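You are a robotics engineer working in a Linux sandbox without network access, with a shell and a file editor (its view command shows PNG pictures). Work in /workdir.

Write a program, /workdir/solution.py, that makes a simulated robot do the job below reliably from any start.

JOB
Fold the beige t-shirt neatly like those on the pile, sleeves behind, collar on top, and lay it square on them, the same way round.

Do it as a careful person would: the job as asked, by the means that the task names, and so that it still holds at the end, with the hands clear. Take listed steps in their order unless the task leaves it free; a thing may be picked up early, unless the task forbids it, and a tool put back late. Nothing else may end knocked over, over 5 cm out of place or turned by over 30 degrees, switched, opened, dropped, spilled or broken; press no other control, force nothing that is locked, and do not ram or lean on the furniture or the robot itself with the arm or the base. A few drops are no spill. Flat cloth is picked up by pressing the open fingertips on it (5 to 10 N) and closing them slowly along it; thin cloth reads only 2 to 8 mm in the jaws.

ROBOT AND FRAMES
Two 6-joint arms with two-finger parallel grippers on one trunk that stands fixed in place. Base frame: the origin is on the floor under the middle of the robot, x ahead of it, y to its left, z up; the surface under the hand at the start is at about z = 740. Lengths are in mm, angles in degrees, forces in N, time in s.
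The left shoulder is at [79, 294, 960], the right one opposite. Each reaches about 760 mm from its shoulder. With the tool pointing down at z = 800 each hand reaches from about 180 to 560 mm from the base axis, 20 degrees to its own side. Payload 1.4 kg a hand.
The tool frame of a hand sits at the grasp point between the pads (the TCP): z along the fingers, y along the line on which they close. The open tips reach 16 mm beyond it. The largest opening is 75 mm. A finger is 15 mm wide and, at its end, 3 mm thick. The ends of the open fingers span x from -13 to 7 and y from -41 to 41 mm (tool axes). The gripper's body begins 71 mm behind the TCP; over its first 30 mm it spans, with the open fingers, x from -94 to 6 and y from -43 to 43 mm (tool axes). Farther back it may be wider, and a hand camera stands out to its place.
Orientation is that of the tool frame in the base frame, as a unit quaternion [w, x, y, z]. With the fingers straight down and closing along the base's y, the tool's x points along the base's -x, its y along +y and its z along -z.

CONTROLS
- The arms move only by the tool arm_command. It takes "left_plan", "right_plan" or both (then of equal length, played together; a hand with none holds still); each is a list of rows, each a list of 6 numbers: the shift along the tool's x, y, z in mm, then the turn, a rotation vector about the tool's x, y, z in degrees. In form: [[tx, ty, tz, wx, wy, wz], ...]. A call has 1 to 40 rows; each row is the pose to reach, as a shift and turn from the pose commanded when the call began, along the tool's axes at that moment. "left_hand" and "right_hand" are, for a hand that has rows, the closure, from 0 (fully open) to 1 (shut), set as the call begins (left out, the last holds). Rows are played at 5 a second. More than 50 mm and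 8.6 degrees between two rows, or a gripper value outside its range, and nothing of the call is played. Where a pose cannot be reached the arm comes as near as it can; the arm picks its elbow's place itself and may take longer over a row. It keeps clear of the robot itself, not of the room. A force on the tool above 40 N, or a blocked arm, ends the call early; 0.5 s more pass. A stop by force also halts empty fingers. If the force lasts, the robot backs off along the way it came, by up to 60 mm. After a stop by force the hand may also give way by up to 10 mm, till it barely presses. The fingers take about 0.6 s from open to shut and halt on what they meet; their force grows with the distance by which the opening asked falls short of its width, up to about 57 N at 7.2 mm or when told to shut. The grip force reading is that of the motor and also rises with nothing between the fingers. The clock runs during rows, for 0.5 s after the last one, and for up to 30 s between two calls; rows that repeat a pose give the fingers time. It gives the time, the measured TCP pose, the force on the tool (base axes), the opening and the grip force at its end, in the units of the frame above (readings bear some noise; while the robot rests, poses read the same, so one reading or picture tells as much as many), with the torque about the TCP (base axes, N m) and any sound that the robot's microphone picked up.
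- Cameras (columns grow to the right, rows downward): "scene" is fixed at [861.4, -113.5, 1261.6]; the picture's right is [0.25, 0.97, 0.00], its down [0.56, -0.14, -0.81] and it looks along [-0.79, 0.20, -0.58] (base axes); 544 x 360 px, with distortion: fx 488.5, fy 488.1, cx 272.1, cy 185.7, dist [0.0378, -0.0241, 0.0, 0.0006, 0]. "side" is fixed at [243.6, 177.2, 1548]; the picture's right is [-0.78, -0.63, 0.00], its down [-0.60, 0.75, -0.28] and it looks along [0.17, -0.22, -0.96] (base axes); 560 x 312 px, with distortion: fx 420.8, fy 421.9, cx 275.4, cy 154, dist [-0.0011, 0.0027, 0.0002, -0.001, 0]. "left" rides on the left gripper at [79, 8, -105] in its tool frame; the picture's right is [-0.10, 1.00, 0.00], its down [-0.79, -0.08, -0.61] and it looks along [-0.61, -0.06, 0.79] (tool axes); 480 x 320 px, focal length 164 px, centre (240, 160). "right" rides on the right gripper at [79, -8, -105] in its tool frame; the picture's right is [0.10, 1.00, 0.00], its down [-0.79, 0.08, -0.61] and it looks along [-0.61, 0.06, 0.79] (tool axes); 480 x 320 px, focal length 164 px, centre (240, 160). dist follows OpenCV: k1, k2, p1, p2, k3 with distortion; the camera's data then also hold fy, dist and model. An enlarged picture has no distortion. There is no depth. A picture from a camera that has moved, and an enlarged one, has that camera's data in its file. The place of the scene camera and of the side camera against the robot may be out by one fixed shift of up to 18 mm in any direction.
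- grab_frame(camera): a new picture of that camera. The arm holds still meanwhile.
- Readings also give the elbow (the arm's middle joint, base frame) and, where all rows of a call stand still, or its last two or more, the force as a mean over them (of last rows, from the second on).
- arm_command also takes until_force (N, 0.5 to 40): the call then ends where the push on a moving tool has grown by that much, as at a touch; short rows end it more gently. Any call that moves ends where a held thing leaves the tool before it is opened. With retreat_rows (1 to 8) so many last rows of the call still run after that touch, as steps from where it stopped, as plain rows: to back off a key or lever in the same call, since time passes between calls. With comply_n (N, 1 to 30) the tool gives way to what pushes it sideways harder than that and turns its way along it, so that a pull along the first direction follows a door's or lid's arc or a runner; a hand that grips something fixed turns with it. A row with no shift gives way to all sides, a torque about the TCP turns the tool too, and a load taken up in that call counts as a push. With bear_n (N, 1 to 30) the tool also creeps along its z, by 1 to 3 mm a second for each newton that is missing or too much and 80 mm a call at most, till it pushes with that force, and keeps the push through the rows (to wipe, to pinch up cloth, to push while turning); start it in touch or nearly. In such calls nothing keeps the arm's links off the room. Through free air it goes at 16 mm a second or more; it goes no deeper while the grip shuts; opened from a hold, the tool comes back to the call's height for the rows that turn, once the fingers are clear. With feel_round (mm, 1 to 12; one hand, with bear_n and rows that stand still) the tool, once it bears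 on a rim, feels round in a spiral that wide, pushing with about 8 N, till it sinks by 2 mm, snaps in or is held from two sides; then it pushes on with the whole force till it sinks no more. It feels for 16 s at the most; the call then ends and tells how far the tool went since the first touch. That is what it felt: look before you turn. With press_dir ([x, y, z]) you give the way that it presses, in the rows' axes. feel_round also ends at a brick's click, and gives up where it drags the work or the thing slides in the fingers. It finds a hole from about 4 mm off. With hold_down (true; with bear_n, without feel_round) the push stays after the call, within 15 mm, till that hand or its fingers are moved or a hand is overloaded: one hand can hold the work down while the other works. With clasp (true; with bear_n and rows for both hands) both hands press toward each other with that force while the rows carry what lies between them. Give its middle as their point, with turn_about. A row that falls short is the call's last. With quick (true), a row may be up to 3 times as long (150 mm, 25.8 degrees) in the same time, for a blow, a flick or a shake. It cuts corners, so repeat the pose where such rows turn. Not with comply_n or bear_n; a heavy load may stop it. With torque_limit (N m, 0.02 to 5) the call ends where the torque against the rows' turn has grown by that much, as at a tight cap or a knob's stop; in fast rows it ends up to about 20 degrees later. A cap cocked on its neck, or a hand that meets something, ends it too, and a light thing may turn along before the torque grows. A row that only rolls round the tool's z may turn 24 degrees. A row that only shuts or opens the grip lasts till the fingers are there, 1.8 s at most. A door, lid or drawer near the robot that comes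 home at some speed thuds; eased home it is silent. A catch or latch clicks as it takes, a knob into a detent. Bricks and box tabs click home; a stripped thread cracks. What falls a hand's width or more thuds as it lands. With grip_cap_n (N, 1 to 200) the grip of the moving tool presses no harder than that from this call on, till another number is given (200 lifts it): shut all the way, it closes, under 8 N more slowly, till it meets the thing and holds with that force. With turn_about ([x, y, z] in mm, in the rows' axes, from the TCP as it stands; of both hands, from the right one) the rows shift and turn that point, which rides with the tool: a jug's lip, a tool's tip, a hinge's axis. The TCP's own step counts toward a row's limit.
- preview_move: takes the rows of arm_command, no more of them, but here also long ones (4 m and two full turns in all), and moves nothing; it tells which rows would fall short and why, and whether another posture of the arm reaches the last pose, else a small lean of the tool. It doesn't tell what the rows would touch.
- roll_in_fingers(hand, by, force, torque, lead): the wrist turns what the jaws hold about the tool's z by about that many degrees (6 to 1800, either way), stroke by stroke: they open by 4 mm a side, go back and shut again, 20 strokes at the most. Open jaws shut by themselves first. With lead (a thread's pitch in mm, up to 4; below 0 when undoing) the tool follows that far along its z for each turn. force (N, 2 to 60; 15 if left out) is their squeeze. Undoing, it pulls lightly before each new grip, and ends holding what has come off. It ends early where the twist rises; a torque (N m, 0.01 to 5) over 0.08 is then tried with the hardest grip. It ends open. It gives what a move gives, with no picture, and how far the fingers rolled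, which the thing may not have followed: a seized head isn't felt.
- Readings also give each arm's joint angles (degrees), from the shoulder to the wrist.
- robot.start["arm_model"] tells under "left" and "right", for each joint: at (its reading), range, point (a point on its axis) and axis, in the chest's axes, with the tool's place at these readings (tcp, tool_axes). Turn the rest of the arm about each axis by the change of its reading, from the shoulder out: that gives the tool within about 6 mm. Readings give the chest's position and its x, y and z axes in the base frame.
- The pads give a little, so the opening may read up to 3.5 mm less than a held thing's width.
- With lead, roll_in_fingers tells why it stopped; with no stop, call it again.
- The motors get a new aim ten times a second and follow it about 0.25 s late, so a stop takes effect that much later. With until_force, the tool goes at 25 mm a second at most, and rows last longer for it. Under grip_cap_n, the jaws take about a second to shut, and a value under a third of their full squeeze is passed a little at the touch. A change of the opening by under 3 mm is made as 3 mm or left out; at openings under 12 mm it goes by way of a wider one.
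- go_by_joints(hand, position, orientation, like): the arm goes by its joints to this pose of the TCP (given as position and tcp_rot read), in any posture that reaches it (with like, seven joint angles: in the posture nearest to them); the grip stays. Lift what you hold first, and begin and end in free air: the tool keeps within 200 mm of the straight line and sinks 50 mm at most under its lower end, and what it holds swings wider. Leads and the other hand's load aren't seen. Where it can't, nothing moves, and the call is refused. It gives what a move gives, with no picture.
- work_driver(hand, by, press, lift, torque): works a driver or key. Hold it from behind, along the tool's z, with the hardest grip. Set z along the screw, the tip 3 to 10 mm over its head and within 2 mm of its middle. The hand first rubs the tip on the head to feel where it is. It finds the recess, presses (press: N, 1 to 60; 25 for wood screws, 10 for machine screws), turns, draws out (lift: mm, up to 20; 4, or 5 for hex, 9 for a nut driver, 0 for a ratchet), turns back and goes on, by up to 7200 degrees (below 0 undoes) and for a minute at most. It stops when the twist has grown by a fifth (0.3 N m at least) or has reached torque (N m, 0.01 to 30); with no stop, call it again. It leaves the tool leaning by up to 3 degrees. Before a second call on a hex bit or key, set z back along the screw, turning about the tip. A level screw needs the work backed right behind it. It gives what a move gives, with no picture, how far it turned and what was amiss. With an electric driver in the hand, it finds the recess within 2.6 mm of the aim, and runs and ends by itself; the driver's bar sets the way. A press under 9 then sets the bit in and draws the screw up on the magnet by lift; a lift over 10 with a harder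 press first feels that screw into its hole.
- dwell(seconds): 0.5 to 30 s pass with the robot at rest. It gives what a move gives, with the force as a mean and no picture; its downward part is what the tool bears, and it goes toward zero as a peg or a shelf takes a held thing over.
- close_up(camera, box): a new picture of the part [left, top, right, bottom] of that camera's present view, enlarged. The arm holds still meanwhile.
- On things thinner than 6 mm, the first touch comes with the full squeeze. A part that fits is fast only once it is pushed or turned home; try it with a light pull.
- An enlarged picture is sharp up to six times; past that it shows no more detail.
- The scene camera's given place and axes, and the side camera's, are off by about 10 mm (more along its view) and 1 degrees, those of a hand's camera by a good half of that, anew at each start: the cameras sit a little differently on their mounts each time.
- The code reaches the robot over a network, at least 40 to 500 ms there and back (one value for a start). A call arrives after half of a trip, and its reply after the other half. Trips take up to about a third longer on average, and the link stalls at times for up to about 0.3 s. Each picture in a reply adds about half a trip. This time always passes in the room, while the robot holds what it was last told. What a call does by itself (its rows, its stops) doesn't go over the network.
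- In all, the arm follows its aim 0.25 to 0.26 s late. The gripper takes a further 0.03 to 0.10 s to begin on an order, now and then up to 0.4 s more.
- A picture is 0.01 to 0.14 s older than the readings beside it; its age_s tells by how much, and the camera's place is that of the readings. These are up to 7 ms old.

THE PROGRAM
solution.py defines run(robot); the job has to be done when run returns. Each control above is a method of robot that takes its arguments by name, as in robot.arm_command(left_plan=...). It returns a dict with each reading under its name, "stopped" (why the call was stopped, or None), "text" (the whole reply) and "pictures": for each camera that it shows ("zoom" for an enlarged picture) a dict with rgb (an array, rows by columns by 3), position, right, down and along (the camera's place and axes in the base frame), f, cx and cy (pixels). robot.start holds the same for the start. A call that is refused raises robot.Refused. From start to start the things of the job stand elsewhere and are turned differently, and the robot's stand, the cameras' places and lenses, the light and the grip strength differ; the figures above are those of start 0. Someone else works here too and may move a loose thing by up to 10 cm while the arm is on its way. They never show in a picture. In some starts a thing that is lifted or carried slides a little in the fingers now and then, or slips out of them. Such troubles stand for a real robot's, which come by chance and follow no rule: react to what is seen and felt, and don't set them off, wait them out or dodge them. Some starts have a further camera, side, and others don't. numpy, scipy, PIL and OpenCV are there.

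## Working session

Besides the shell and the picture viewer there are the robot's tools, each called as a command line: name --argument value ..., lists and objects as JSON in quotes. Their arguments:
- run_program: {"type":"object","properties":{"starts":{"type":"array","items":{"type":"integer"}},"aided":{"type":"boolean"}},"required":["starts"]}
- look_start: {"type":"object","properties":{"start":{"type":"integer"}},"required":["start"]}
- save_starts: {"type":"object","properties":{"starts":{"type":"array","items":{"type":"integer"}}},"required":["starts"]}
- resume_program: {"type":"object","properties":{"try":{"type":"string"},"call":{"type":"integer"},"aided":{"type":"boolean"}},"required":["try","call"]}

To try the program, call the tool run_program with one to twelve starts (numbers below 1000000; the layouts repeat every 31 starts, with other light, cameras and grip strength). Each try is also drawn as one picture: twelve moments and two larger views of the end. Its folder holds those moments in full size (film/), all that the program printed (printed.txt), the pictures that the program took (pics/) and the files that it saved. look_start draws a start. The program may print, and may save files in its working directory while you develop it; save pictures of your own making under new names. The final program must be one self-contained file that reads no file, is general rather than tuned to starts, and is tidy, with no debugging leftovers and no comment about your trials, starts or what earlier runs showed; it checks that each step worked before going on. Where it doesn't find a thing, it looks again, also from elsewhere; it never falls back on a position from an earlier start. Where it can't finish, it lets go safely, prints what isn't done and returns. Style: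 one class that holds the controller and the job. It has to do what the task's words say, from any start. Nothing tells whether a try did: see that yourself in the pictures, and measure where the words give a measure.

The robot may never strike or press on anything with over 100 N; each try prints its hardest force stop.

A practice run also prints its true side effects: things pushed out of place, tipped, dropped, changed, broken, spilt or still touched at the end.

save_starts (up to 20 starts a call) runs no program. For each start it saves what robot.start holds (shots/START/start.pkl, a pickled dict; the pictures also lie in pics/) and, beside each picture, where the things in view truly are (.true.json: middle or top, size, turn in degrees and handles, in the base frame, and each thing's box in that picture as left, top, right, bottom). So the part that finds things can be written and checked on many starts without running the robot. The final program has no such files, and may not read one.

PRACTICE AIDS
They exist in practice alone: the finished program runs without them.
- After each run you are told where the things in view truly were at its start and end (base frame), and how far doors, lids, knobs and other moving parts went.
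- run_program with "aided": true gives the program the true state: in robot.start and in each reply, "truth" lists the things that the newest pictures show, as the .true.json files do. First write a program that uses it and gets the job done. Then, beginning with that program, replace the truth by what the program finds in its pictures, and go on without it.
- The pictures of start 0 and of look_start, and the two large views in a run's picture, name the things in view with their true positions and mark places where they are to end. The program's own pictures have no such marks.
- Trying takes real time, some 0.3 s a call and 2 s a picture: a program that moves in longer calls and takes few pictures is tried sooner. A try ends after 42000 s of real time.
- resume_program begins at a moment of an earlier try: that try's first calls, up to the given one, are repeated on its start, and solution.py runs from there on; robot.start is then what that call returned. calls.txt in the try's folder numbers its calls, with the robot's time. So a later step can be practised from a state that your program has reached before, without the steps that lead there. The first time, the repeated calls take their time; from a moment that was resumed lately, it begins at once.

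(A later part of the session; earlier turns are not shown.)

View /workdir/dev/a.png

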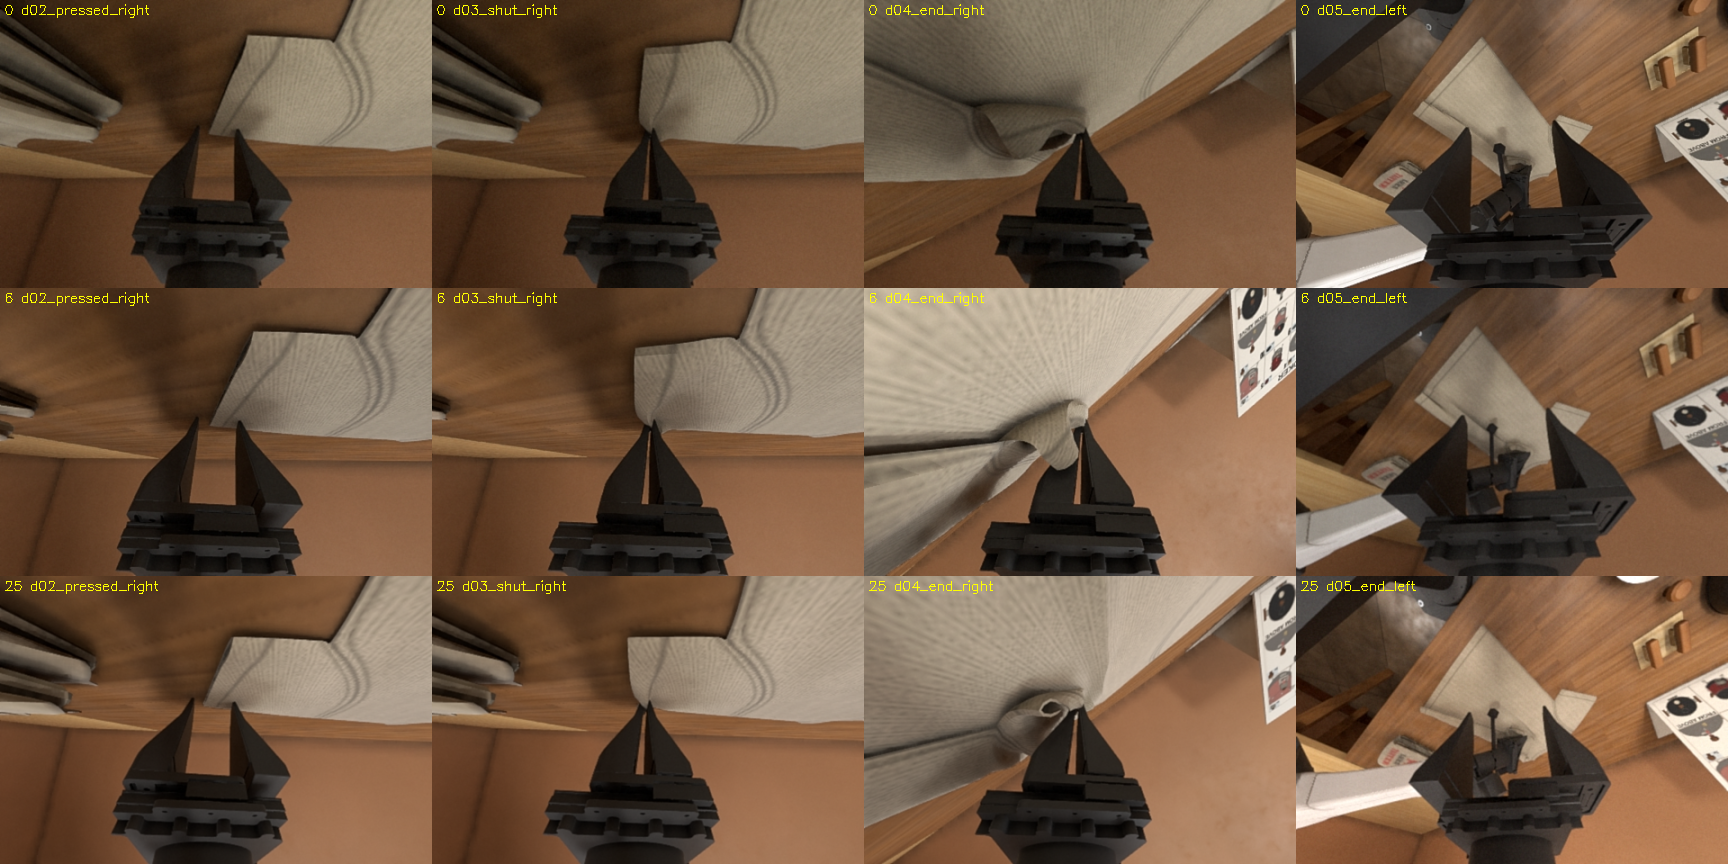

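```bash
cd /workdir; ls; ls dev runs; cat dev/core.py
```

```text
dev
pics
runs
shots
solution.py
start0
dev:
a.png
apex.py
b.png
ba.py
base.py
cal12.pkl
cal16.pkl
cal4.pkl
cal9.pkl
core.py
e1.py
e2.py
e3.py
e4.py
e5.py
e6.py
e7.py
fake.py
hooks.py
jfit.py
jfit2.py
jfit3.py
job.py
kin.py
mk.sh
mont.py
ov.py
pnp.py
rect.py
sheet.py
sig.py
t.py
t2.py
tile.py
tops.py
views.pkl

runs:
002_start1
004_start0
005_start0
005_start12
005_start24
006_start0
006_start12
006_start24
006_start4
006_start8
006_start9
007_start0
007_start12
007_start24
007_start4
007_start8
007_start9
008_start12
008_start16
008_start4
008_start9
009_start0
009_start12
009_start25
009_start5
009_start6
009_start9
010_start6
"""Folds a t-shirt that lies back up on the table and lays it on the pile beside it."""
import cv2
import numpy as np
from scipy.optimize import least_squares
from scipy.spatial.transform import Rotation

HANDS = ("right", "left")
SIDE = {"right": -1, "left": 1}
X, Y, Z = np.eye(3)
TABLE = 740.0

# The arm: link lengths in mm, joint stiffness in N mm / rad, places in the tool frame.
UPPER_ARM, FOREARM, WRIST_DROP, SHOULDER_OUT, FOREARM_BEND = 264.0, 252.2, 74.0, 20.0, 13.8
STIFFNESS = np.array([95, 95, 95, 15, 15, 15]) * 1e3
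TIP = np.array([-3.0, 0.0, 16.0])
WRIST = np.array([-44.0, 0.0, -166.0])
FINGER_POINTS = np.array([[4.3, -39.0, 15.0], [4.3, 39.0, 15.0]])
OPEN = 75.0
# What an arm's readings may be off by: joint zeros and sag (degrees), and a linear field of shifts (mm).
ERROR_SPREAD = np.r_[1, 3, 3, 4, 2.5, 4, 0.7, 0.7, np.tile([10, 3, 3, 3], 3)]

# Half of the flat shirt's outline: u runs from the hem to the collar, v to the left.
OUTLINE = np.array([(0, 0), (0, 166.3), (261, 166.2), (246, 203.5), (340, 261.3), (376.3, 203),
                    (405.7, 147), (420.7, 108), (436.8, 67.2), (448.5, 53.2), (437.6, 33),
                    (433.9, 16), (433.7, 0)], float)
CLOTH, WOOD = 1, -1

# Poses over the shirt as (u, v outward, height, yaw outward, tilt).
WIDE_VIEWS = ((60, 120, 240, 0, 0), (150, 200, 240, -70, 0), (160, 60, 240, -20, 0), (100, 0, 200, 30, 0),
              (40, 80, 220, -90, 0))
NEAR_VIEWS = ((30, 100, 100, -90, 0), (40, 130, 110, 0, 0), (250, 120, 200, -50, 10), (320, 230, 120, -50, 0),
              (300, 210, 130, 20, 10), (290, 0, 170, 0, 20))


def turn(axis, degrees=1.0):
    return cv2.Rodrigues(np.radians(np.asarray(axis, float) * degrees))[0]


def turn_between(a, b):
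    """The rotation vector, in degrees and base axes, that takes orientation a to b."""
    return np.degrees(Rotation.from_matrix(b @ a.T).as_rotvec())


def blend(a, b, share):
    return a[0] + (b[0] - a[0]) * share, turn(turn_between(a[1], b[1]), share) @ a[1]


def unit(vector):
    return vector / np.linalg.norm(vector)


def tool(yaw, tilt=0.0, lean=0.0):
    """Fingers down, turned by yaw, tilted about the closing line and leaned along it."""
    return turn(Z, yaw) @ turn(X, lean) @ turn(-Y, tilt) @ np.diag([-1.0, 1.0, -1.0])


def place(frame, u, v, height=0.0):
    """The base-frame point at (u, v) of a frame (x, y, yaw) on the table."""
    return np.array([frame[0], frame[1], TABLE]) + turn(Z, frame[2]) @ [u, v, height]


def local(frame, points):
    """The (u, v) of base-frame points in a frame on the table."""
    return (np.asarray(points)[..., :2] - frame[:2]) @ turn(Z, frame[2])[:2, :2]


def outline_gap(points):
    """How far (u, v) points lie outside the flat shirt's outline."""
    edge = np.diff(OUTLINE, axis=0)
    offset = np.c_[points[:, 0], np.abs(points[:, 1])][:, None] - OUTLINE[:-1]
    along = np.clip((offset * edge).sum(2) / (edge * edge).sum(1), 0, 1)
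    distance = np.linalg.norm(offset - along[..., None] * edge, axis=2)
    rows, nearest = np.arange(len(points)), distance.argmin(1)
    offset, edge = offset[rows, nearest], edge[nearest]
    return distance[rows, nearest] * np.sign(edge[:, 0] * offset[:, 1] - edge[:, 1] * offset[:, 0])


class ShirtFolder:
    def __init__(self, robot):
        self.robot = robot
        self.reading = robot.start
        chest = np.array(robot.start["chest position"], float)
        self.base = {h: chest + np.array(robot.start["arm_model"][h]["point"][0]) * [1, 1, 0] for h in HANDS}
        self.sent = {h: self.read_pose(h) for h in HANDS}
        self.error = {h: np.zeros(len(ERROR_SPREAD)) for h in HANDS}
        self.stated_mount = {}
        for hand in HANDS:
            tip, axes = self.sent[hand]
            position, rows = self.camera_of(robot.start["pictures"][hand])
            self.stated_mount[hand] = axes.T @ (position - tip), rows @ axes
        self.mount = dict(self.stated_mount)
        self.colours = {}
        self.shirt = None

    # The arms' geometry. A pose is (middle of the fingertips, tool axes).

    def read_pose(self, hand):
        w, x, y, z = self.reading[hand + "_tcp_rot"]
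        axes = Rotation.from_quat([x, y, z, w]).as_matrix()
        return np.array(self.reading[hand + "_position"]) + axes @ TIP, axes

    def linkage(self, hand, pose):
        """Each joint's point and axis for a pose, and whether the joints' ranges allow it."""
        tip, axes = pose
        base, fingers = self.base[hand], axes[:, 2]
        wrist = tip + axes @ (WRIST - TIP)
        out = unit((wrist - base) * [1, 1, 0])
        across = np.array([-out[1], out[0], 0.0])
        pitch = np.arctan2(-fingers[2], fingers @ out)
        drop = np.cos(pitch) * out - np.sin(pitch) * Z
        hinge = np.sin(pitch) * out + np.cos(pitch) * Z
        shoulder, knuckle = base + SHOULDER_OUT * out, wrist - WRIST_DROP * drop
        span = knuckle - shoulder
        length = np.linalg.norm(span)
        rise = np.arccos(np.clip((length ** 2 + UPPER_ARM ** 2 - FOREARM ** 2) / (2 * length * UPPER_ARM), -1, 1))
        elbow = shoulder + turn(across, -np.degrees(rise)) @ span * UPPER_ARM / length
        forearm = knuckle - elbow
        bend = np.degrees(pitch - np.arctan2(-forearm[2], forearm @ out)) - FOREARM_BEND
        roll = np.degrees(np.arctan2(-axes[:, 1] @ hinge, -axes[:, 0] @ hinge))
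        allowed = 130 < length < 508 and abs(bend) < 85 and abs(roll) < 115
        return (np.array([base, shoulder, elbow, knuckle, wrist, wrist]),
                np.array([Z, across, across, across, hinge, fingers]), allowed)

    def bent(self, hand, pose, angles):
        """The pose after turning each joint by a few degrees."""
        tip, axes = pose
        points, directions, _ = self.linkage(hand, pose)
        for point, direction, angle in list(zip(points, directions, angles))[::-1]:
            rotation = turn(direction, angle)
            tip, axes = point + rotation @ (tip - point), rotation @ axes
        return tip, axes

    def actual(self, hand, pose):
        """Where the hand truly is when the motors read this pose."""
        error = self.error[hand]
        angles = error[:6].copy()
        angles[1:3] += error[6:8] * (np.linalg.norm((pose[0] - self.base[hand])[:2]) - 450) / 200
        tip, axes = self.bent(hand, pose, angles)
        return tip + error[8:].reshape(3, 4) @ np.r_[1, (pose[0] - [450, 0, 880]) / 200], axes

    def nominal(self, hand, pose, ease=True):
        """The pose to ask of the motors; with ease the tool is tilted as far as the reach needs."""
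        tip, axes = pose
        for _ in range(3):
            true_tip, true_axes = self.actual(hand, (tip, axes))
            tip, axes = tip + pose[0] - true_tip, pose[1] @ true_axes.T @ axes
            if ease:
                axes = self.eased(hand, (tip, axes))[1]
        return tip, axes

    def eased(self, hand, pose):
        _, directions, allowed = self.linkage(hand, pose)
        if not allowed:
            for angle in np.outer(np.arange(1.5, 80, 1.5), [-1, 1]).ravel():
                tilted = pose[0], turn(directions[1], angle) @ pose[1]
                if self.linkage(hand, tilted)[2]:
                    return tilted
        return pose

    def reaches(self, hand, pose):
        return self.linkage(hand, self.nominal(hand, pose, ease=False))[2]

    def steepest(self, hand, tip, yaw, lean=0.0, least=0):
        """The most upright tool that reaches a point with some room to spare, or None."""
        for tilt in range(least, 52, 2):
            axes = tool(yaw, tilt, lean)
            if all(self.reaches(hand, (tip + rise * Z, axes)) for rise in (-12, 25)):
                return axes
        return None

    def pressed(self, hand, pose, force):
        """The command under which the soft joints press down at a pose with that force."""
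        points, directions, _ = self.linkage(hand, pose)
        torque = np.cross(directions, pose[0] - points) @ (-force * Z)
        return self.bent(hand, pose, np.degrees(torque / STIFFNESS))

    def pose(self, hand):
        return self.actual(hand, self.read_pose(hand))

    def aim(self, hand):
        return self.actual(hand, self.sent[hand])

    def opening(self, hand):
        return self.reading[hand + "_grip_width"]

    # Motion

    def command(self, **arguments):
        self.reading = self.robot.arm_command(**arguments)

    def rows_along(self, ways, step, swing):
        """Cuts the hands' ways into equal numbers of poses no more than step and swing apart."""
        rows = {h: [self.sent[h]] for h in ways}
        for goals in zip(*ways.values()):
            legs = {h: (rows[h][-1], goal) for h, goal in zip(ways, goals)}
            count = int(np.ceil(max(max(np.linalg.norm(b[0] - a[0]) / step, 1,
                                        np.linalg.norm(turn_between(a[1], b[1])) / swing) for a, b in legs.values())))
            for hand, (a, b) in legs.items():
                rows[hand] += [self.eased(hand, blend(a, b, (k + 1) / count)) for k in range(count)]
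        return {h: rows[h][1:] for h in ways}

    def play(self, ways, step=44.0, opening=None, hold=0, **options):
        """Plays ways of motor poses; tells whether they were played to the end."""
        poses = self.rows_along(self.rows_along(ways, step, 7.9), 46.0, 8.4)
        poses = {h: way + way[-1:] * hold for h, way in poses.items()}
        for first in range(0, len(next(iter(poses.values()))), 40):
            arguments = dict(options)
            for hand, way in poses.items():
                tip, axes = self.sent[hand]
                arguments[hand + "_plan"] = [
                    np.r_[axes.T @ (p - r @ TIP - tip) + TIP, axes.T @ turn_between(axes, r)].tolist()
                    for p, r in way[first:first + 40]]
                if opening is not None:
                    arguments[hand + "_hand"] = 1 - opening / OPEN
            self.command(**arguments)
            for hand, way in poses.items():
                self.sent[hand] = way[first:first + 40][-1]
            astray = [h for h in ways if np.linalg.norm(self.sent[h][0] - self.read_pose(h)[0]) > 70]
            if self.reading["stopped"] or astray or "as far as" in self.reading["text"]:
                self.sent.update({h: self.read_pose(h) for h in ways})
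                return False
        return True

    def follow(self, ways, **options):
        return self.play({h: [self.nominal(h, pose) for pose in way] for h, way in ways.items()}, **options)

    def go(self, goals, **options):
        return self.follow({h: [pose] for h, pose in goals.items()}, **options)

    def grip(self, hands, opening, hold=1):
        return self.play({h: [self.sent[h]] for h in hands}, opening=opening, hold=hold)

    # Pictures

    @staticmethod
    def camera_of(picture):
        return np.array(picture["position"], float), np.array([picture[k] for k in ("right", "down", "along")], float)

    @staticmethod
    def tint(rgb):
        """Redness, which tells wood from cloth in glare and in shadow, and brightness."""
        level = np.log(cv2.GaussianBlur(rgb.astype(np.float32), (0, 0), 0.8) + 2)
        return level @ np.float32([1, -1.25, 0.25]), np.exp(level[..., 1])

    @staticmethod
    def pixels(view, points):
        """Where points given in the camera's axes show in a picture."""
        depth = np.where(points[..., 2:] > 1, points[..., 2:], np.nan)
        return np.nan_to_num(points[..., :2] / depth * view["f"] + [view["cx"], view["cy"]], nan=-1e4)

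    def view_of(self, hand, picture):
        position, rows = self.camera_of(picture)
        offset, mount_rows = self.stated_mount[hand]
        axes = Rotation.from_matrix(rows.T @ mount_rows).as_matrix()
        return dict(picture, hand=hand, pose=(position - axes @ offset, axes), opening=self.opening(hand))

    def snap(self, hand):
        return self.view_of(hand, self.robot.grab_frame(camera=hand)["pictures"][hand])

    def camera(self, view):
        tip, axes = self.actual(view["hand"], view["pose"])
        offset, rows = self.mount[view["hand"]]
        return tip + axes @ offset, rows @ axes.T

    def clear_of_gripper(self, view):
        """The part of a picture that the gripper does not hide."""
        offset, rows = self.mount[view["hand"]]
        tips = FINGER_POINTS * [1, (view["opening"] + 3) / (OPEN + 3), 1] - TIP
        a, b = self.pixels(view, (tips - offset) @ rows.T)
        grid = np.dstack(np.meshgrid(*map(np.arange, view["rgb"].shape[1::-1]))) - (a + b) / 2
        along = unit(rows[:2, 1])
        aside, below = np.abs(grid @ along) - np.linalg.norm(b - a) / 2, grid @ [-along[1], along[0]]
        return (below < -6) | ((aside < -9) & (below < 45)) | (aside > 1.25 * below + 12)

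    def learn_colours(self, view):
        """Splits the bright part of a view of shirt and table into its two tints."""
        tint, light = self.tint(view["rgb"])
        usable = self.clear_of_gripper(view)
        usable[:, :70] = usable[:, -70:] = False
        usable &= light > 0.4 * np.percentile(light[usable], 90)
        tint, light = tint[usable], light[usable]
        split = np.percentile(tint, [10, 90]).mean()
        for _ in range(8):
            split = 0.5 * np.median(tint[tint < split]) + 0.5 * np.median(tint[tint >= split])
        self.colours[view["hand"]] = split, np.median(light[tint < split])

    def labels(self, view):
        if "labels" not in view:
            split, bright = self.colours[view["hand"]]
            tint, light = self.tint(view["rgb"])
            cloth = ((tint < split) & (light > 0.42 * bright)).astype(np.uint8)
            cloth = cv2.morphologyEx(cloth, cv2.MORPH_OPEN, np.ones((3, 3), np.uint8)) > 0
            wood = (tint >= split) & (light > 0.2 * bright)
            view["labels"] = (CLOTH * cloth + WOOD * wood) * self.clear_of_gripper(view)
        return view["labels"]

    def edge_rays(self, view):
        """Rays, in the camera's axes, to places where cloth borders on wood."""
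        if "rays" not in view:
            labels, found = np.pad(self.labels(view), 4), []
            for dy, dx in ((0, 1), (1, 0), (0, -1), (-1, 0)):
                def ahead(count):
                    return np.roll(labels, (-count * dy, -count * dx), (0, 1))
                y, x = np.nonzero((labels == CLOTH) & (ahead(1) != CLOTH) & (ahead(2) == WOOD)
                                  & (ahead(4) == WOOD) & (ahead(-3) == CLOTH))
                found.append(np.c_[x + dx / 2, y + dy / 2] - 3.5)
            spots = np.vstack(found)[::2]
            view["rays"] = np.c_[(spots - [view["cx"], view["cy"]]) / view["f"], np.ones(len(spots))]
        return view["rays"]

    def edge_points(self, view, height=2.0):
        """The cloth's edge on a level plane, and how many pixels a millimetre there is worth."""
        position, rows = self.camera(view)
        rays = self.edge_rays(view) @ rows
        rays /= np.linalg.norm(rays, axis=1, keepdims=True)
        slope = np.maximum(-rays[:, 2], 1e-3)
        distance = (position[2] - TABLE - height) / slope
        return position + rays * distance[:, None], view["f"] * np.sqrt(slope) / distance

    def top_view(self, views, frame, us, vs, height=2.0):
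        """Cloth (above 0), wood (below 0) and unseen (0) on a grid; nearer and steeper views count more."""
        grid = place(frame, 0, 0, height) + np.dstack(np.meshgrid(us, vs, indexing="ij")) @ turn(Z, frame[2]).T[:2]
        total, weights = np.zeros(grid.shape[:2]), np.full(grid.shape[:2], 1e-9)
        for view in views:
            position, rows = self.camera(view)
            spots = np.float32(self.pixels(view, (grid - position) @ rows.T) - 0.5)
            seen = cv2.remap(np.float32(self.labels(view)), spots[..., 0], spots[..., 1], cv2.INTER_LINEAR)
            distance = np.linalg.norm(grid - position, axis=2)
            weight = ((position[2] - TABLE - height) / distance) ** 4 * (300 / distance) ** 2
            total += seen * weight
            weights += np.abs(seen) * weight
        return total / weights

    # Finding the shirt, and the errors of the arms and cameras against it

    def learn_mount(self, view):
        """Corrects the camera's place on the hand by the two open fingertips that it shows."""
        scale, corner = 4, np.array([150, 105])
        patch = cv2.resize(np.float32(view["rgb"][105:185, 150:330, 0]), None, fx=scale, fy=scale,
                           interpolation=cv2.INTER_CUBIC)
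        dark, tips = np.percentile(patch, 5), []
        for index, half in enumerate(np.hsplit(patch, 2)):
            limit = dark + 0.4 * (np.percentile(half, 60) - dark)
            for _ in range(2):
                parts = cv2.connectedComponents(np.uint8(half < limit))[1]
                y, x = np.nonzero(parts == np.bincount(parts[-1], parts[-1] > 0).argmax())
                top = y < y.min() + 2 * scale
                if y.min() < 4 * scale:
                    return None
                above = half[y.min() - 4 * scale:y.min() - 2 * scale, x[top].min():x[top].max() + 1]
                limit = (dark + np.median(above)) / 2
            tips.append(corner + (np.array([x[top].mean() + index * half.shape[1], y[top].mean()]) + 0.5) / scale)
        offset, rows = self.stated_mount[view["hand"]]

        def misfit(change):
            seen = self.pixels(view, (FINGER_POINTS - TIP - offset - change[:3]) @ turn(change[3:]) @ rows.T)
            return np.r_[(seen - tips).ravel() / 0.3, change[:3] / 7, change[3:] / 0.5]
        return least_squares(misfit, np.zeros(6)).x

    def search_shirt(self, views, yaws):
        """The frame in which the flat outline best covers what the views show."""
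        cell, size = 6.0, 130
        seen = np.float32(self.top_view(views, np.zeros(3), np.arange(-200, 1100, cell), np.arange(-800, 800, cell)))
        grid = (np.dstack(np.meshgrid(np.arange(size), np.arange(size), indexing="ij")) - size / 2) * cell
        best = (-np.inf, None)
        for yaw in yaws:
            gap = outline_gap(local(np.array([0, 0, yaw]), grid.reshape(-1, 2)) + [220, 0]).reshape(size, size)
            score = cv2.matchTemplate(seen, np.float32((gap < 0) - 1.0 * ((gap > 0) & (gap < 50))), cv2.TM_CCORR)
            middle = (np.array(np.unravel_index(score.argmax(), score.shape)) + size / 2) * cell + [-200, -800]
            if score.max() > best[0]:
                best = score.max(), np.r_[place(np.r_[middle, yaw], -220, 0)[:2], yaw]
        return best[1]

    def outline_misfit(self, view, frame):
        points, worth = self.edge_points(view)
        return outline_gap(local(frame, points)) * worth

    def fit_errors(self, views):
        """Fits the shirt's frame and both arms' errors to the outline in all views."""
        count = len(ERROR_SPREAD)
        state = np.r_[self.error["right"], self.error["left"], self.shirt]
        prior = np.r_[1 / ERROR_SPREAD, 1 / ERROR_SPREAD, np.zeros(3)]

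        def misfit(values):
            self.error = {"right": values[:count], "left": values[count:-3]}
            return np.concatenate([self.outline_misfit(view, values[-3:]) for view in views])
        for width in (12, 8, 5, 3, 2, 1.5, 1, 1):
            now = misfit(state)
            weight = 0.4 / (1 + (now / width) ** 2) ** 0.75 / np.sqrt(width)
            slopes = np.array([misfit(state + 0.01 * step) - now for step in np.eye(len(state))]).T / 0.01
            weight[np.abs(slopes).max(1) > 100] = 0
            state = state - np.linalg.lstsq(np.vstack([slopes * weight[:, None], np.diag(prior)]),
                                            np.r_[now * weight, state * prior], rcond=None)[0]
        misfit(state)
        self.shirt = state[-3:]

    def agreement(self, view, frame):
        """The share of the cloth's edge near the outline that lies on it."""
        points, worth = self.edge_points(view)
        gap = np.abs(outline_gap(local(frame, points)))
        return (gap * worth < 2.5).sum() / max((gap < 30).sum(), 40)

    def over(self, hand, u, v, height, yaw=0.0, tilt=0.0):
        """A pose over the shirt; v and yaw count outward, to the hand's own side."""
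        return place(self.shirt, u, SIDE[hand] * v, height), tool(self.shirt[2] + SIDE[hand] * yaw, tilt)

    def parked(self, hand):
        return np.array([260.0, SIDE[hand] * 400.0, 960.0]), tool(0)

    def calibrate(self):
        for spot in ((330, 150), (400, 120), (300, 300)):
            self.go({h: (np.array([spot[0], SIDE[h] * spot[1] + 20, 980.0]), tool(10)) for h in HANDS}, opening=OPEN)
            views = [self.snap(h) for h in HANDS]
            for view in views:
                self.learn_colours(view)
            self.shirt = self.search_shirt(views, range(-180, 180, 6))
            self.go({h: self.parked(h) for h in HANDS})
            views, mounts = [], {}
            for hand in HANDS:
                for pose in WIDE_VIEWS:
                    self.go({hand: self.over(hand, *pose)})
                    views.append(self.snap(hand))
                self.go({hand: self.parked(hand)})
                self.learn_colours(views[-len(WIDE_VIEWS)])
                mounts = [m for m in map(self.learn_mount, views[-len(WIDE_VIEWS):]) if m is not None]
                change = np.median(mounts, axis=0) if mounts else np.zeros(6)
                offset, rows = self.stated_mount[hand]
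                self.mount[hand] = offset + change[:3], rows @ turn(change[3:]).T
            self.shirt = self.search_shirt(views, self.shirt[2] + np.arange(-12, 13, 3))
            self.fit_errors(views)
            for hand in HANDS:
                for pose in NEAR_VIEWS:
                    self.go({hand: self.over(hand, *pose)})
                    views.append(self.snap(hand))
                self.go({hand: self.parked(hand)})
            self.fit_errors(views)
            self.note("calibrated", self.shirt, [round(self.agreement(v, self.shirt), 2) for v in views], self.error)
            if np.percentile([self.agreement(view, self.shirt) for view in views], 15) > 0.55:
                return views
            self.error = {h: np.zeros(len(ERROR_SPREAD)) for h in HANDS}
        raise RuntimeError("no t-shirt was found lying flat on the table")
```

```bash
cd /workdir; cat dev/job.py; echo ------; cat dev/hooks.py; echo ------; cat dev/sig.py; echo -----; cat dev/e6.py; echo ----; cat dev/mk.sh; echo ----; cat dev/fake.py; echo ---; cat dev/tile.py
```

```text
    def refit(self, views, keep, turning=True):
        """The shirt's frame fitted anew to those edge points whose (u, v) pass keep."""
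        points, worth = map(np.concatenate, zip(*[self.edge_points(view) for view in views]))
        kept = keep(*local(self.shirt, points).T)
        points, worth, change = points[kept], worth[kept], np.zeros(3)

        def misfit(change):
            return np.r_[outline_gap(local(self.shirt + change, points)) * worth, change / [20, 20, 5 if turning else 0.02]]
        for width in (8, 3, 1):
            change = least_squares(misfit, change, loss="cauchy", f_scale=width).x
        return self.shirt + change, int((np.abs(misfit(change)) < 1.5).sum())

    # Handling cloth

    def lag(self, hand):
        """How far, on the level, friction has left the hand from its aim."""
        return (self.read_pose(hand)[0] - self.sent[hand][0]) * [1, 1, 0]

    def hover(self, goals, opening):
        self.follow({h: [(tip + rise * Z, axes) for rise in (75, 50, 30)] for h, (tip, axes) in goals.items()}, opening=opening)

    def pinch(self, goals, force=9.0, slide=None):
        """Presses the open fingertips on the cloth from a hover and shuts them; gives the hands that hold it."""
        lags = {h: self.lag(h) for h in goals}
        down = {h: self.nominal(h, (tip - lags[h], axes)) for h, (tip, axes) in goals.items()}
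        self.play({h: [(pose[0] + 14 * Z, pose[1]), pose, self.pressed(h, pose, force)] for h, pose in down.items()}, step=16)
        self.note("pressed", {h: (self.pose(h)[0] - goals[h][0], self.reading[h + "_ft_force"]) for h in goals})
        self.peek("pressed", goals)
        self.play({h: [(self.sent[h][0] + (slide[h] if slide else 0), self.sent[h][1])] for h in goals}, opening=0, hold=2)
        self.note("shut", {h: (self.pose(h)[0] - goals[h][0], self.opening(h)) for h in goals})
        self.peek("shut", goals)
        return [h for h in goals if self.opening(h) > 0.6]

    def let_go(self, hands, opening=30, then=None):
        self.grip(hands, opening)
        ways = {}
        for hand in hands:
            tip, axes = self.aim(hand)
            ways[hand] = [(tip + 15 * Z - 25 * axes[:, 2], axes), (tip + 70 * Z - 55 * axes[:, 2], axes)]
            ways[hand] += [then[hand]] if then else []
        self.follow(ways)

    def fold_side(self, hand, end=(341, -49), arch=0.7, rise=15, slide=0, end_yaw=25):
        side, other = SIDE[hand], HANDS[hand == "right"]
        cuff = place(self.shirt, 332, side * 246)
        axes = self.steepest(hand, cuff, self.shirt[2] + side * 25)
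        self.go({other: self.over(other, 90, 170, 240, -35), hand: (cuff + 110 * Z, axes)}, opening=OPEN)
        self.hover({hand: (cuff, axes)}, 36)
        near, count = self.refit([self.snap(hand)], lambda u, v: np.hypot(u - 332, v - side * 246) < 110, turning=False)
        self.note("near fit", near - self.shirt, count)
        cuff = place(near, 332, side * 246)
        body = (lambda u, v: (u > -25) & (u < 240) & (np.abs(v) < 200) & ((hand == "right") | (v > -60)))
        before, count = self.refit([self.snap(other)], body)
        held = self.pinch({hand: (cuff, axes)}, slide={hand: -axes[:, 1] * side * slide})
        after, count2 = self.refit([self.snap(other)], body)
        self.note("watch", before - self.shirt, after - before, count, count2)
        self.shirt = self.shirt + after - before
        self.tell("pinched")
        if not held:
            raise RuntimeError("the sleeve was missed")
        start = self.pose(hand)[0] * [1, 1, 0] + TABLE * Z, axes
        goal = self.over(hand, end[0], end[1], rise, end_yaw)
        height = arch * np.linalg.norm(goal[0] - start[0]) / 2
        way = []
        for angle in np.linspace(0, np.pi, 9):
            tip, axes = blend(start, goal, (1 - np.cos(angle)) / 2)
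            way.append((tip + Z * height * np.sin(angle), axes))
        self.follow({hand: way}, step=30)
        self.note("end", local(self.shirt, self.pose(hand)[0]), self.pose(hand)[0][2] - TABLE, self.opening(hand), self.pose(hand)[1][:, 2])
        self.peek("end", HANDS)
        self.let_go([hand], then={hand: self.over(hand, 270, 110, 200, -15)})
        views = [self.snap(h) for h in HANDS]
        self.shirt, count = self.refit(views, lambda u, v: (u > 425) & (np.abs(v) < 70) | (np.abs(u) < 20) & (np.abs(v) < 70) | (hand == "right") & (v > 100))
        self.note("refit", self.shirt, count)
        self.tell("folded")
        self.picture(hand, views)
        return views
------

import pickle,time
np.set_printoptions(precision=1,suppress=True,linewidth=220)
LOG=open('log.txt','w')
class Dev(ShirtFolder):
    n=0; truth=None; npic=0; peeks=True
    def note(s,*a): print(f"[{s.n} t={s.reading['t']:.0f}]",*a,file=LOG,flush=True)
    def command(s,**k):
        super().command(**k); s.n+=1; r=s.reading
        ex=[l for l in r['text'].split('\n') if not l.startswith(('left_','right_','chest','t:','left joints allow','right joints allow'))]
        if ex or r['stopped']: s.note('   ..',r['stopped'],ex)
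    def grab(s,cam):
        r=s.robot.grab_frame(camera=cam); s.n+=1
        if 'truth' in r and any(t['name']=='beige t-shirt' for t in r['truth']): s.truth=r['truth']
        return r['pictures'][cam]
    def snap(s,hand): return s.view_of(hand,s.grab(hand))
    def save(s,name,rgb):
        s.npic+=1; cv2.imwrite(f'd{s.npic:02d}_{name}.png',rgb[:,:,::-1])
    def peek(s,tag,hands):
        if s.peeks:
            for h in hands: s.save(tag+'_'+h,s.grab(h)['rgb'])
    def tell(s,tag):
        if s.truth is None: return
        T=[t for t in s.truth if t['name']=='beige t-shirt'][0]; f=lambda p:local(s.shirt,np.array(p)).round().astype(int).tolist()
        s.note('TRUTH',tag,'hemR,hemL,cuffL,cuffR',[f(p) for p in T['own_corners']],'neck',f(T['neck']),'top',T['top_z']-TABLE)
    def mosaic(s,views,frame,us,vs,height=5):
        grid=place(frame,0,0,height)+np.dstack(np.meshgrid(us,vs,indexing='ij'))@turn(Z,frame[2]).T[:2]
        im=np.zeros(grid.shape,np.uint8); best=np.zeros(grid.shape[:2])
        for v in views:
            p,R=s.camera(v); sp=np.float32(s.pixels(v,(grid-p)@R.T)-.5)
            ok=cv2.remap(np.float32(s.clear_of_gripper(v)),sp[...,0],sp[...,1],cv2.INTER_LINEAR)>.99; d=np.linalg.norm(grid-p,axis=2); w=ok*((p[2]-TABLE)/d)**4/d**2
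            c=cv2.remap(v['rgb'],sp[...,0],sp[...,1],cv2.INTER_CUBIC); im[w>best]=c[w>best]; best=np.maximum(w,best)
        for i,u in enumerate(us):
            for j,v in enumerate(vs):
                if u%50==0 and v%50==0: cv2.circle(im,(j,i),1+(u==0 or v==0),(0,0,255),-1)
        return im
    def picture(s,tag,views):
        s.save('top_'+tag,s.mosaic(views,s.shirt,np.arange(480,-60,-1),np.arange(280,-200,-1)))
    def state(s): return {k:getattr(s,k) for k in ('sent','error','stated_mount','mount','colours','shirt','n')}
def pick(robot,table,default=None): return table.get(which(robot),default)
------
SIG= {(342.9, 195.5, 953.2): 0, (301.0, 252.4, 1006.8): 1, (353.0, 177.9, 952.9): 2, (344.6, 254.4, 988.1): 3, (316.4, 116.3, 953.1): 4, (267.3, 53.7, 953.3): 5, (297.7, 260.2, 991.2): 6, (255.0, 99.2, 1010.5): 7, (310.9, 118.5, 953.4): 8, (344.8, 196.3, 952.8): 9, (294.0, 156.9, 1023.6): 10, (296.8, 152.3, 1007.6): 11, (349.7, 183.6, 953.8): 12, (266.2, 74.0, 1012.4): 13, (344.2, 200.4, 978.6): 14, (293.7, 165.6, 1017.5): 15, (285.8, 177.0, 997.2): 16, (321.2, 229.1, 1019.6): 17, (326.3, 68.8, 954.2): 18, (342.4, 197.6, 974.9): 19, (338.5, 205.6, 952.3): 20, (353.9, 184.1, 952.5): 21, (257.8, 91.4, 995.2): 22, (270.8, 53.2, 952.9): 23, (358.6, 168.8, 953.5): 24, (324.3, 226.8, 997.0): 25, (312.2, 123.3, 953.6): 26, (355.9, 174.3, 953.4): 27, (300.3, 150.4, 1022.5): 28, (335.2, 214.1, 952.4): 29, (267.3, 50.2, 953.1): 30}
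def which(robot): return SIG.get(tuple(robot.start['left_position']))
PILE= {0: [522.0, -326.0, 10.0], 1: [508.0, -275.0, 9.0], 2: [543.0, -331.0, -6.0], 3: [482.0, -295.0, 9.0], 5: [478.0, -476.0, 17.0], 6: [487.0, -283.0, 2.0], 7: [482.0, -474.0, 11.0], 8: [471.0, -392.0, 9.0], 9: [471.0, -390.0, 4.0], 10: [463.0, -370.0, 7.0], 11: [499.0, -330.0, 19.0], 12: [506.0, -359.0, 19.0], 13: [498.0, -443.0, 24.0], 14: [467.0, -370.0, 16.0], 15: [519.0, -383.0, 28.0], 16: [551.0, -345.0, 5.0], 17: [489.0, -321.0, 26.0], 18: [487.0, -465.0, 5.0], 19: [546.0, -358.0, 18.0], 20: [496.0, -330.0, 8.0], 21: [481.0, -375.0, 3.0], 22: [473.0, -506.0, -2.0], 23: [551.0, -476.0, -10.0], 24: [509.0, -355.0, 9.0], 25: [551.0, -290.0, 20.0], 26: [473.0, -386.0, 11.0], 27: [576.0, -368.0, 3.0], 28: [524.0, -404.0, 7.0], 29: [502.0, -347.0, 18.0], 30: [502.0, -456.0, 29.0], 4: [515, -498, -4]}
-----
def run(robot):
    b=Dev(robot)
    V=b.calibrate(); b.tell('start'); b.picture('flat',V)
    k=pick(robot,{0:{},25:{},6:dict(slide=12),9:dict(slide=12),5:dict(end_yaw=-15),12:dict(end_yaw=-15)})
    out=[V]
    for h in HANDS: out.append(b.fold_side(h,**k))
    pickle.dump((b.state(),out),open('state.pkl','wb'))
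----
cd /workdir && cat dev/core.py dev/job.py dev/sig.py dev/hooks.py dev/$1.py > solution.py && python3 -c "import ast;ast.parse(open('solution.py').read())"
----
# kinematic stand-in for the robot, to catch exceptions and unreachable poses before a real run
import sys,pickle,os; sys.path.insert(0,'/workdir/dev'); sys.path.insert(0,'/workdir')
import numpy as np,cv2
from scipy.spatial.transform import Rotation as Rot
import pnp
from kin import Arm
class Fake:
    class Refused(Exception): pass
    def __init__(s,k):
        s.start=pickle.load(open(f'/workdir/shots/{k}/start.pkl','rb')); s.r=dict(s.start); s.o,s.M=pnp.frame(k); s.r['text']=''; s.r['stopped']=None
        s.p={};s.m={}; s.arm={h:Arm(s.start['arm_model'][h],np.array(s.start['chest position'])) for h in('left','right')}; s.q={h:None for h in s.arm}
        for h in('left','right'):
            q=s.r[h+'_tcp_rot']; R=Rot.from_quat(q[1:]+q[:1]).as_matrix(); p=np.array(s.r[h+'_position']); s.p[h]=p,R; c=s.start['pictures'][h]
            s.m[h]=R.T@(c['position']-p),np.array([c['right'],c['down'],c['along']])@R
        poly=np.vstack([pnp.HALF,pnp.HALF[-2:0:-1]*[1,-1]]); s.G=np.zeros((1400,1400),np.uint8); cv2.fillPoly(s.G,[(poly[:,::-1]+[700,400]).astype(np.int32)],1)
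    def arm_command(s,**k):
        s.r=dict(s.r); n=0
        for h in('left','right'):
            if h+'_plan' not in k: continue
            p,R=s.p[h]; last=np.zeros(6); n=len(k[h+'_plan']); assert n<=40
            for row in np.array(k[h+'_plan']):
                Q=Rot.from_rotvec(row[3:],degrees=True); assert np.linalg.norm(row[:3]-last[:3])<=50,('step',row,last); assert np.degrees((Q*Rot.from_rotvec(last[3:],degrees=True).inv()).magnitude())<=8.6,'turn'; last=row
                s.p[h]=p+R@row[:3],R@Q.as_matrix(); s.q[h],e=s.arm[h].ik(*s.p[h],s.q[h])
                if e>2: print('UNREACHABLE',h,s.p[h][0].round(),e.round(),s.q[h].round())
            s.r[h+'_position']=s.p[h][0].tolist(); q=Rot.from_matrix(s.p[h][1]).as_quat(); s.r[h+'_tcp_rot']=[q[3],*q[:3]]
            if h+'_hand' in k: s.r[h+'_grip_width']=max(2,75*(1-k[h+'_hand']))
        s.r['t']+=n/5+.5; return s.r
    def grab_frame(s,camera):
        h=camera; p,R=s.p[h]; o,M=s.m[h]; M=M@R.T; c=dict(position=p+R@o,right=M[0],down=M[1],along=M[2],f=164.1,cx=240.,cy=160.)
        yy,xx=np.mgrid[0:320,0:480]; d=pnp.rays(c,np.c_[xx.ravel(),yy.ravel()]+.5); t=(742-c['position'][2])/np.minimum(d[:,2],-1e-3); uv=(c['position'][:2]+d[:,:2]*t[:,None]-s.o)@s.M.T
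        m=s.G[np.clip(uv[:,0]+400,0,1399).astype(int),np.clip(uv[:,1]+700,0,1399).astype(int)].reshape(320,480,1)
        c['rgb']=np.where(m,[190,165,130],[150,100,60]).astype(np.uint8)
        for sg in(-1,1):
            q=(np.array([4.3,sg*39,15])-o)@s.m[h][1].T; x,y=q[:2]/q[2]*164.1+[240,160]; cv2.fillPoly(c['rgb'],[np.int32([[x,y],[x-sg*3,y+70],[x+sg*70,y+70]])],(30,30,30))
        return {'pictures':{h:c}}
if __name__=='__main__':
    os.makedirs('/tmp/fake',exist_ok=True); os.chdir('/tmp/fake'); import solution
    for k in sys.argv[1:]: solution.run(Fake(int(k)))
    print(open('log.txt').read()[-3000:])
---
import sys,cv2,numpy as np,os
out,cols,sc=sys.argv[1],int(sys.argv[2]),float(sys.argv[3]); ims=[]
for f in sys.argv[4:]:
    im=cv2.imread(f); im=cv2.resize(im,None,fx=sc,fy=sc,interpolation=cv2.INTER_AREA if sc<1 else cv2.INTER_CUBIC)
    cv2.putText(im,f.split('start')[-1].split('/')[0]+' '+os.path.basename(f)[:-4],(4,14),0,0.45,(0,255,255),1); ims.append(im)
h=max(i.shape[0] for i in ims); w=max(i.shape[1] for i in ims)
ims=[np.pad(i,((0,h-i.shape[0]),(0,w-i.shape[1]),(0,0))) for i in ims]
while len(ims)%cols: ims.append(ims[0]*0)
cv2.imwrite(out,np.vstack([np.hstack(ims[i:i+cols]) for i in range(0,len(ims),cols)]))
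```

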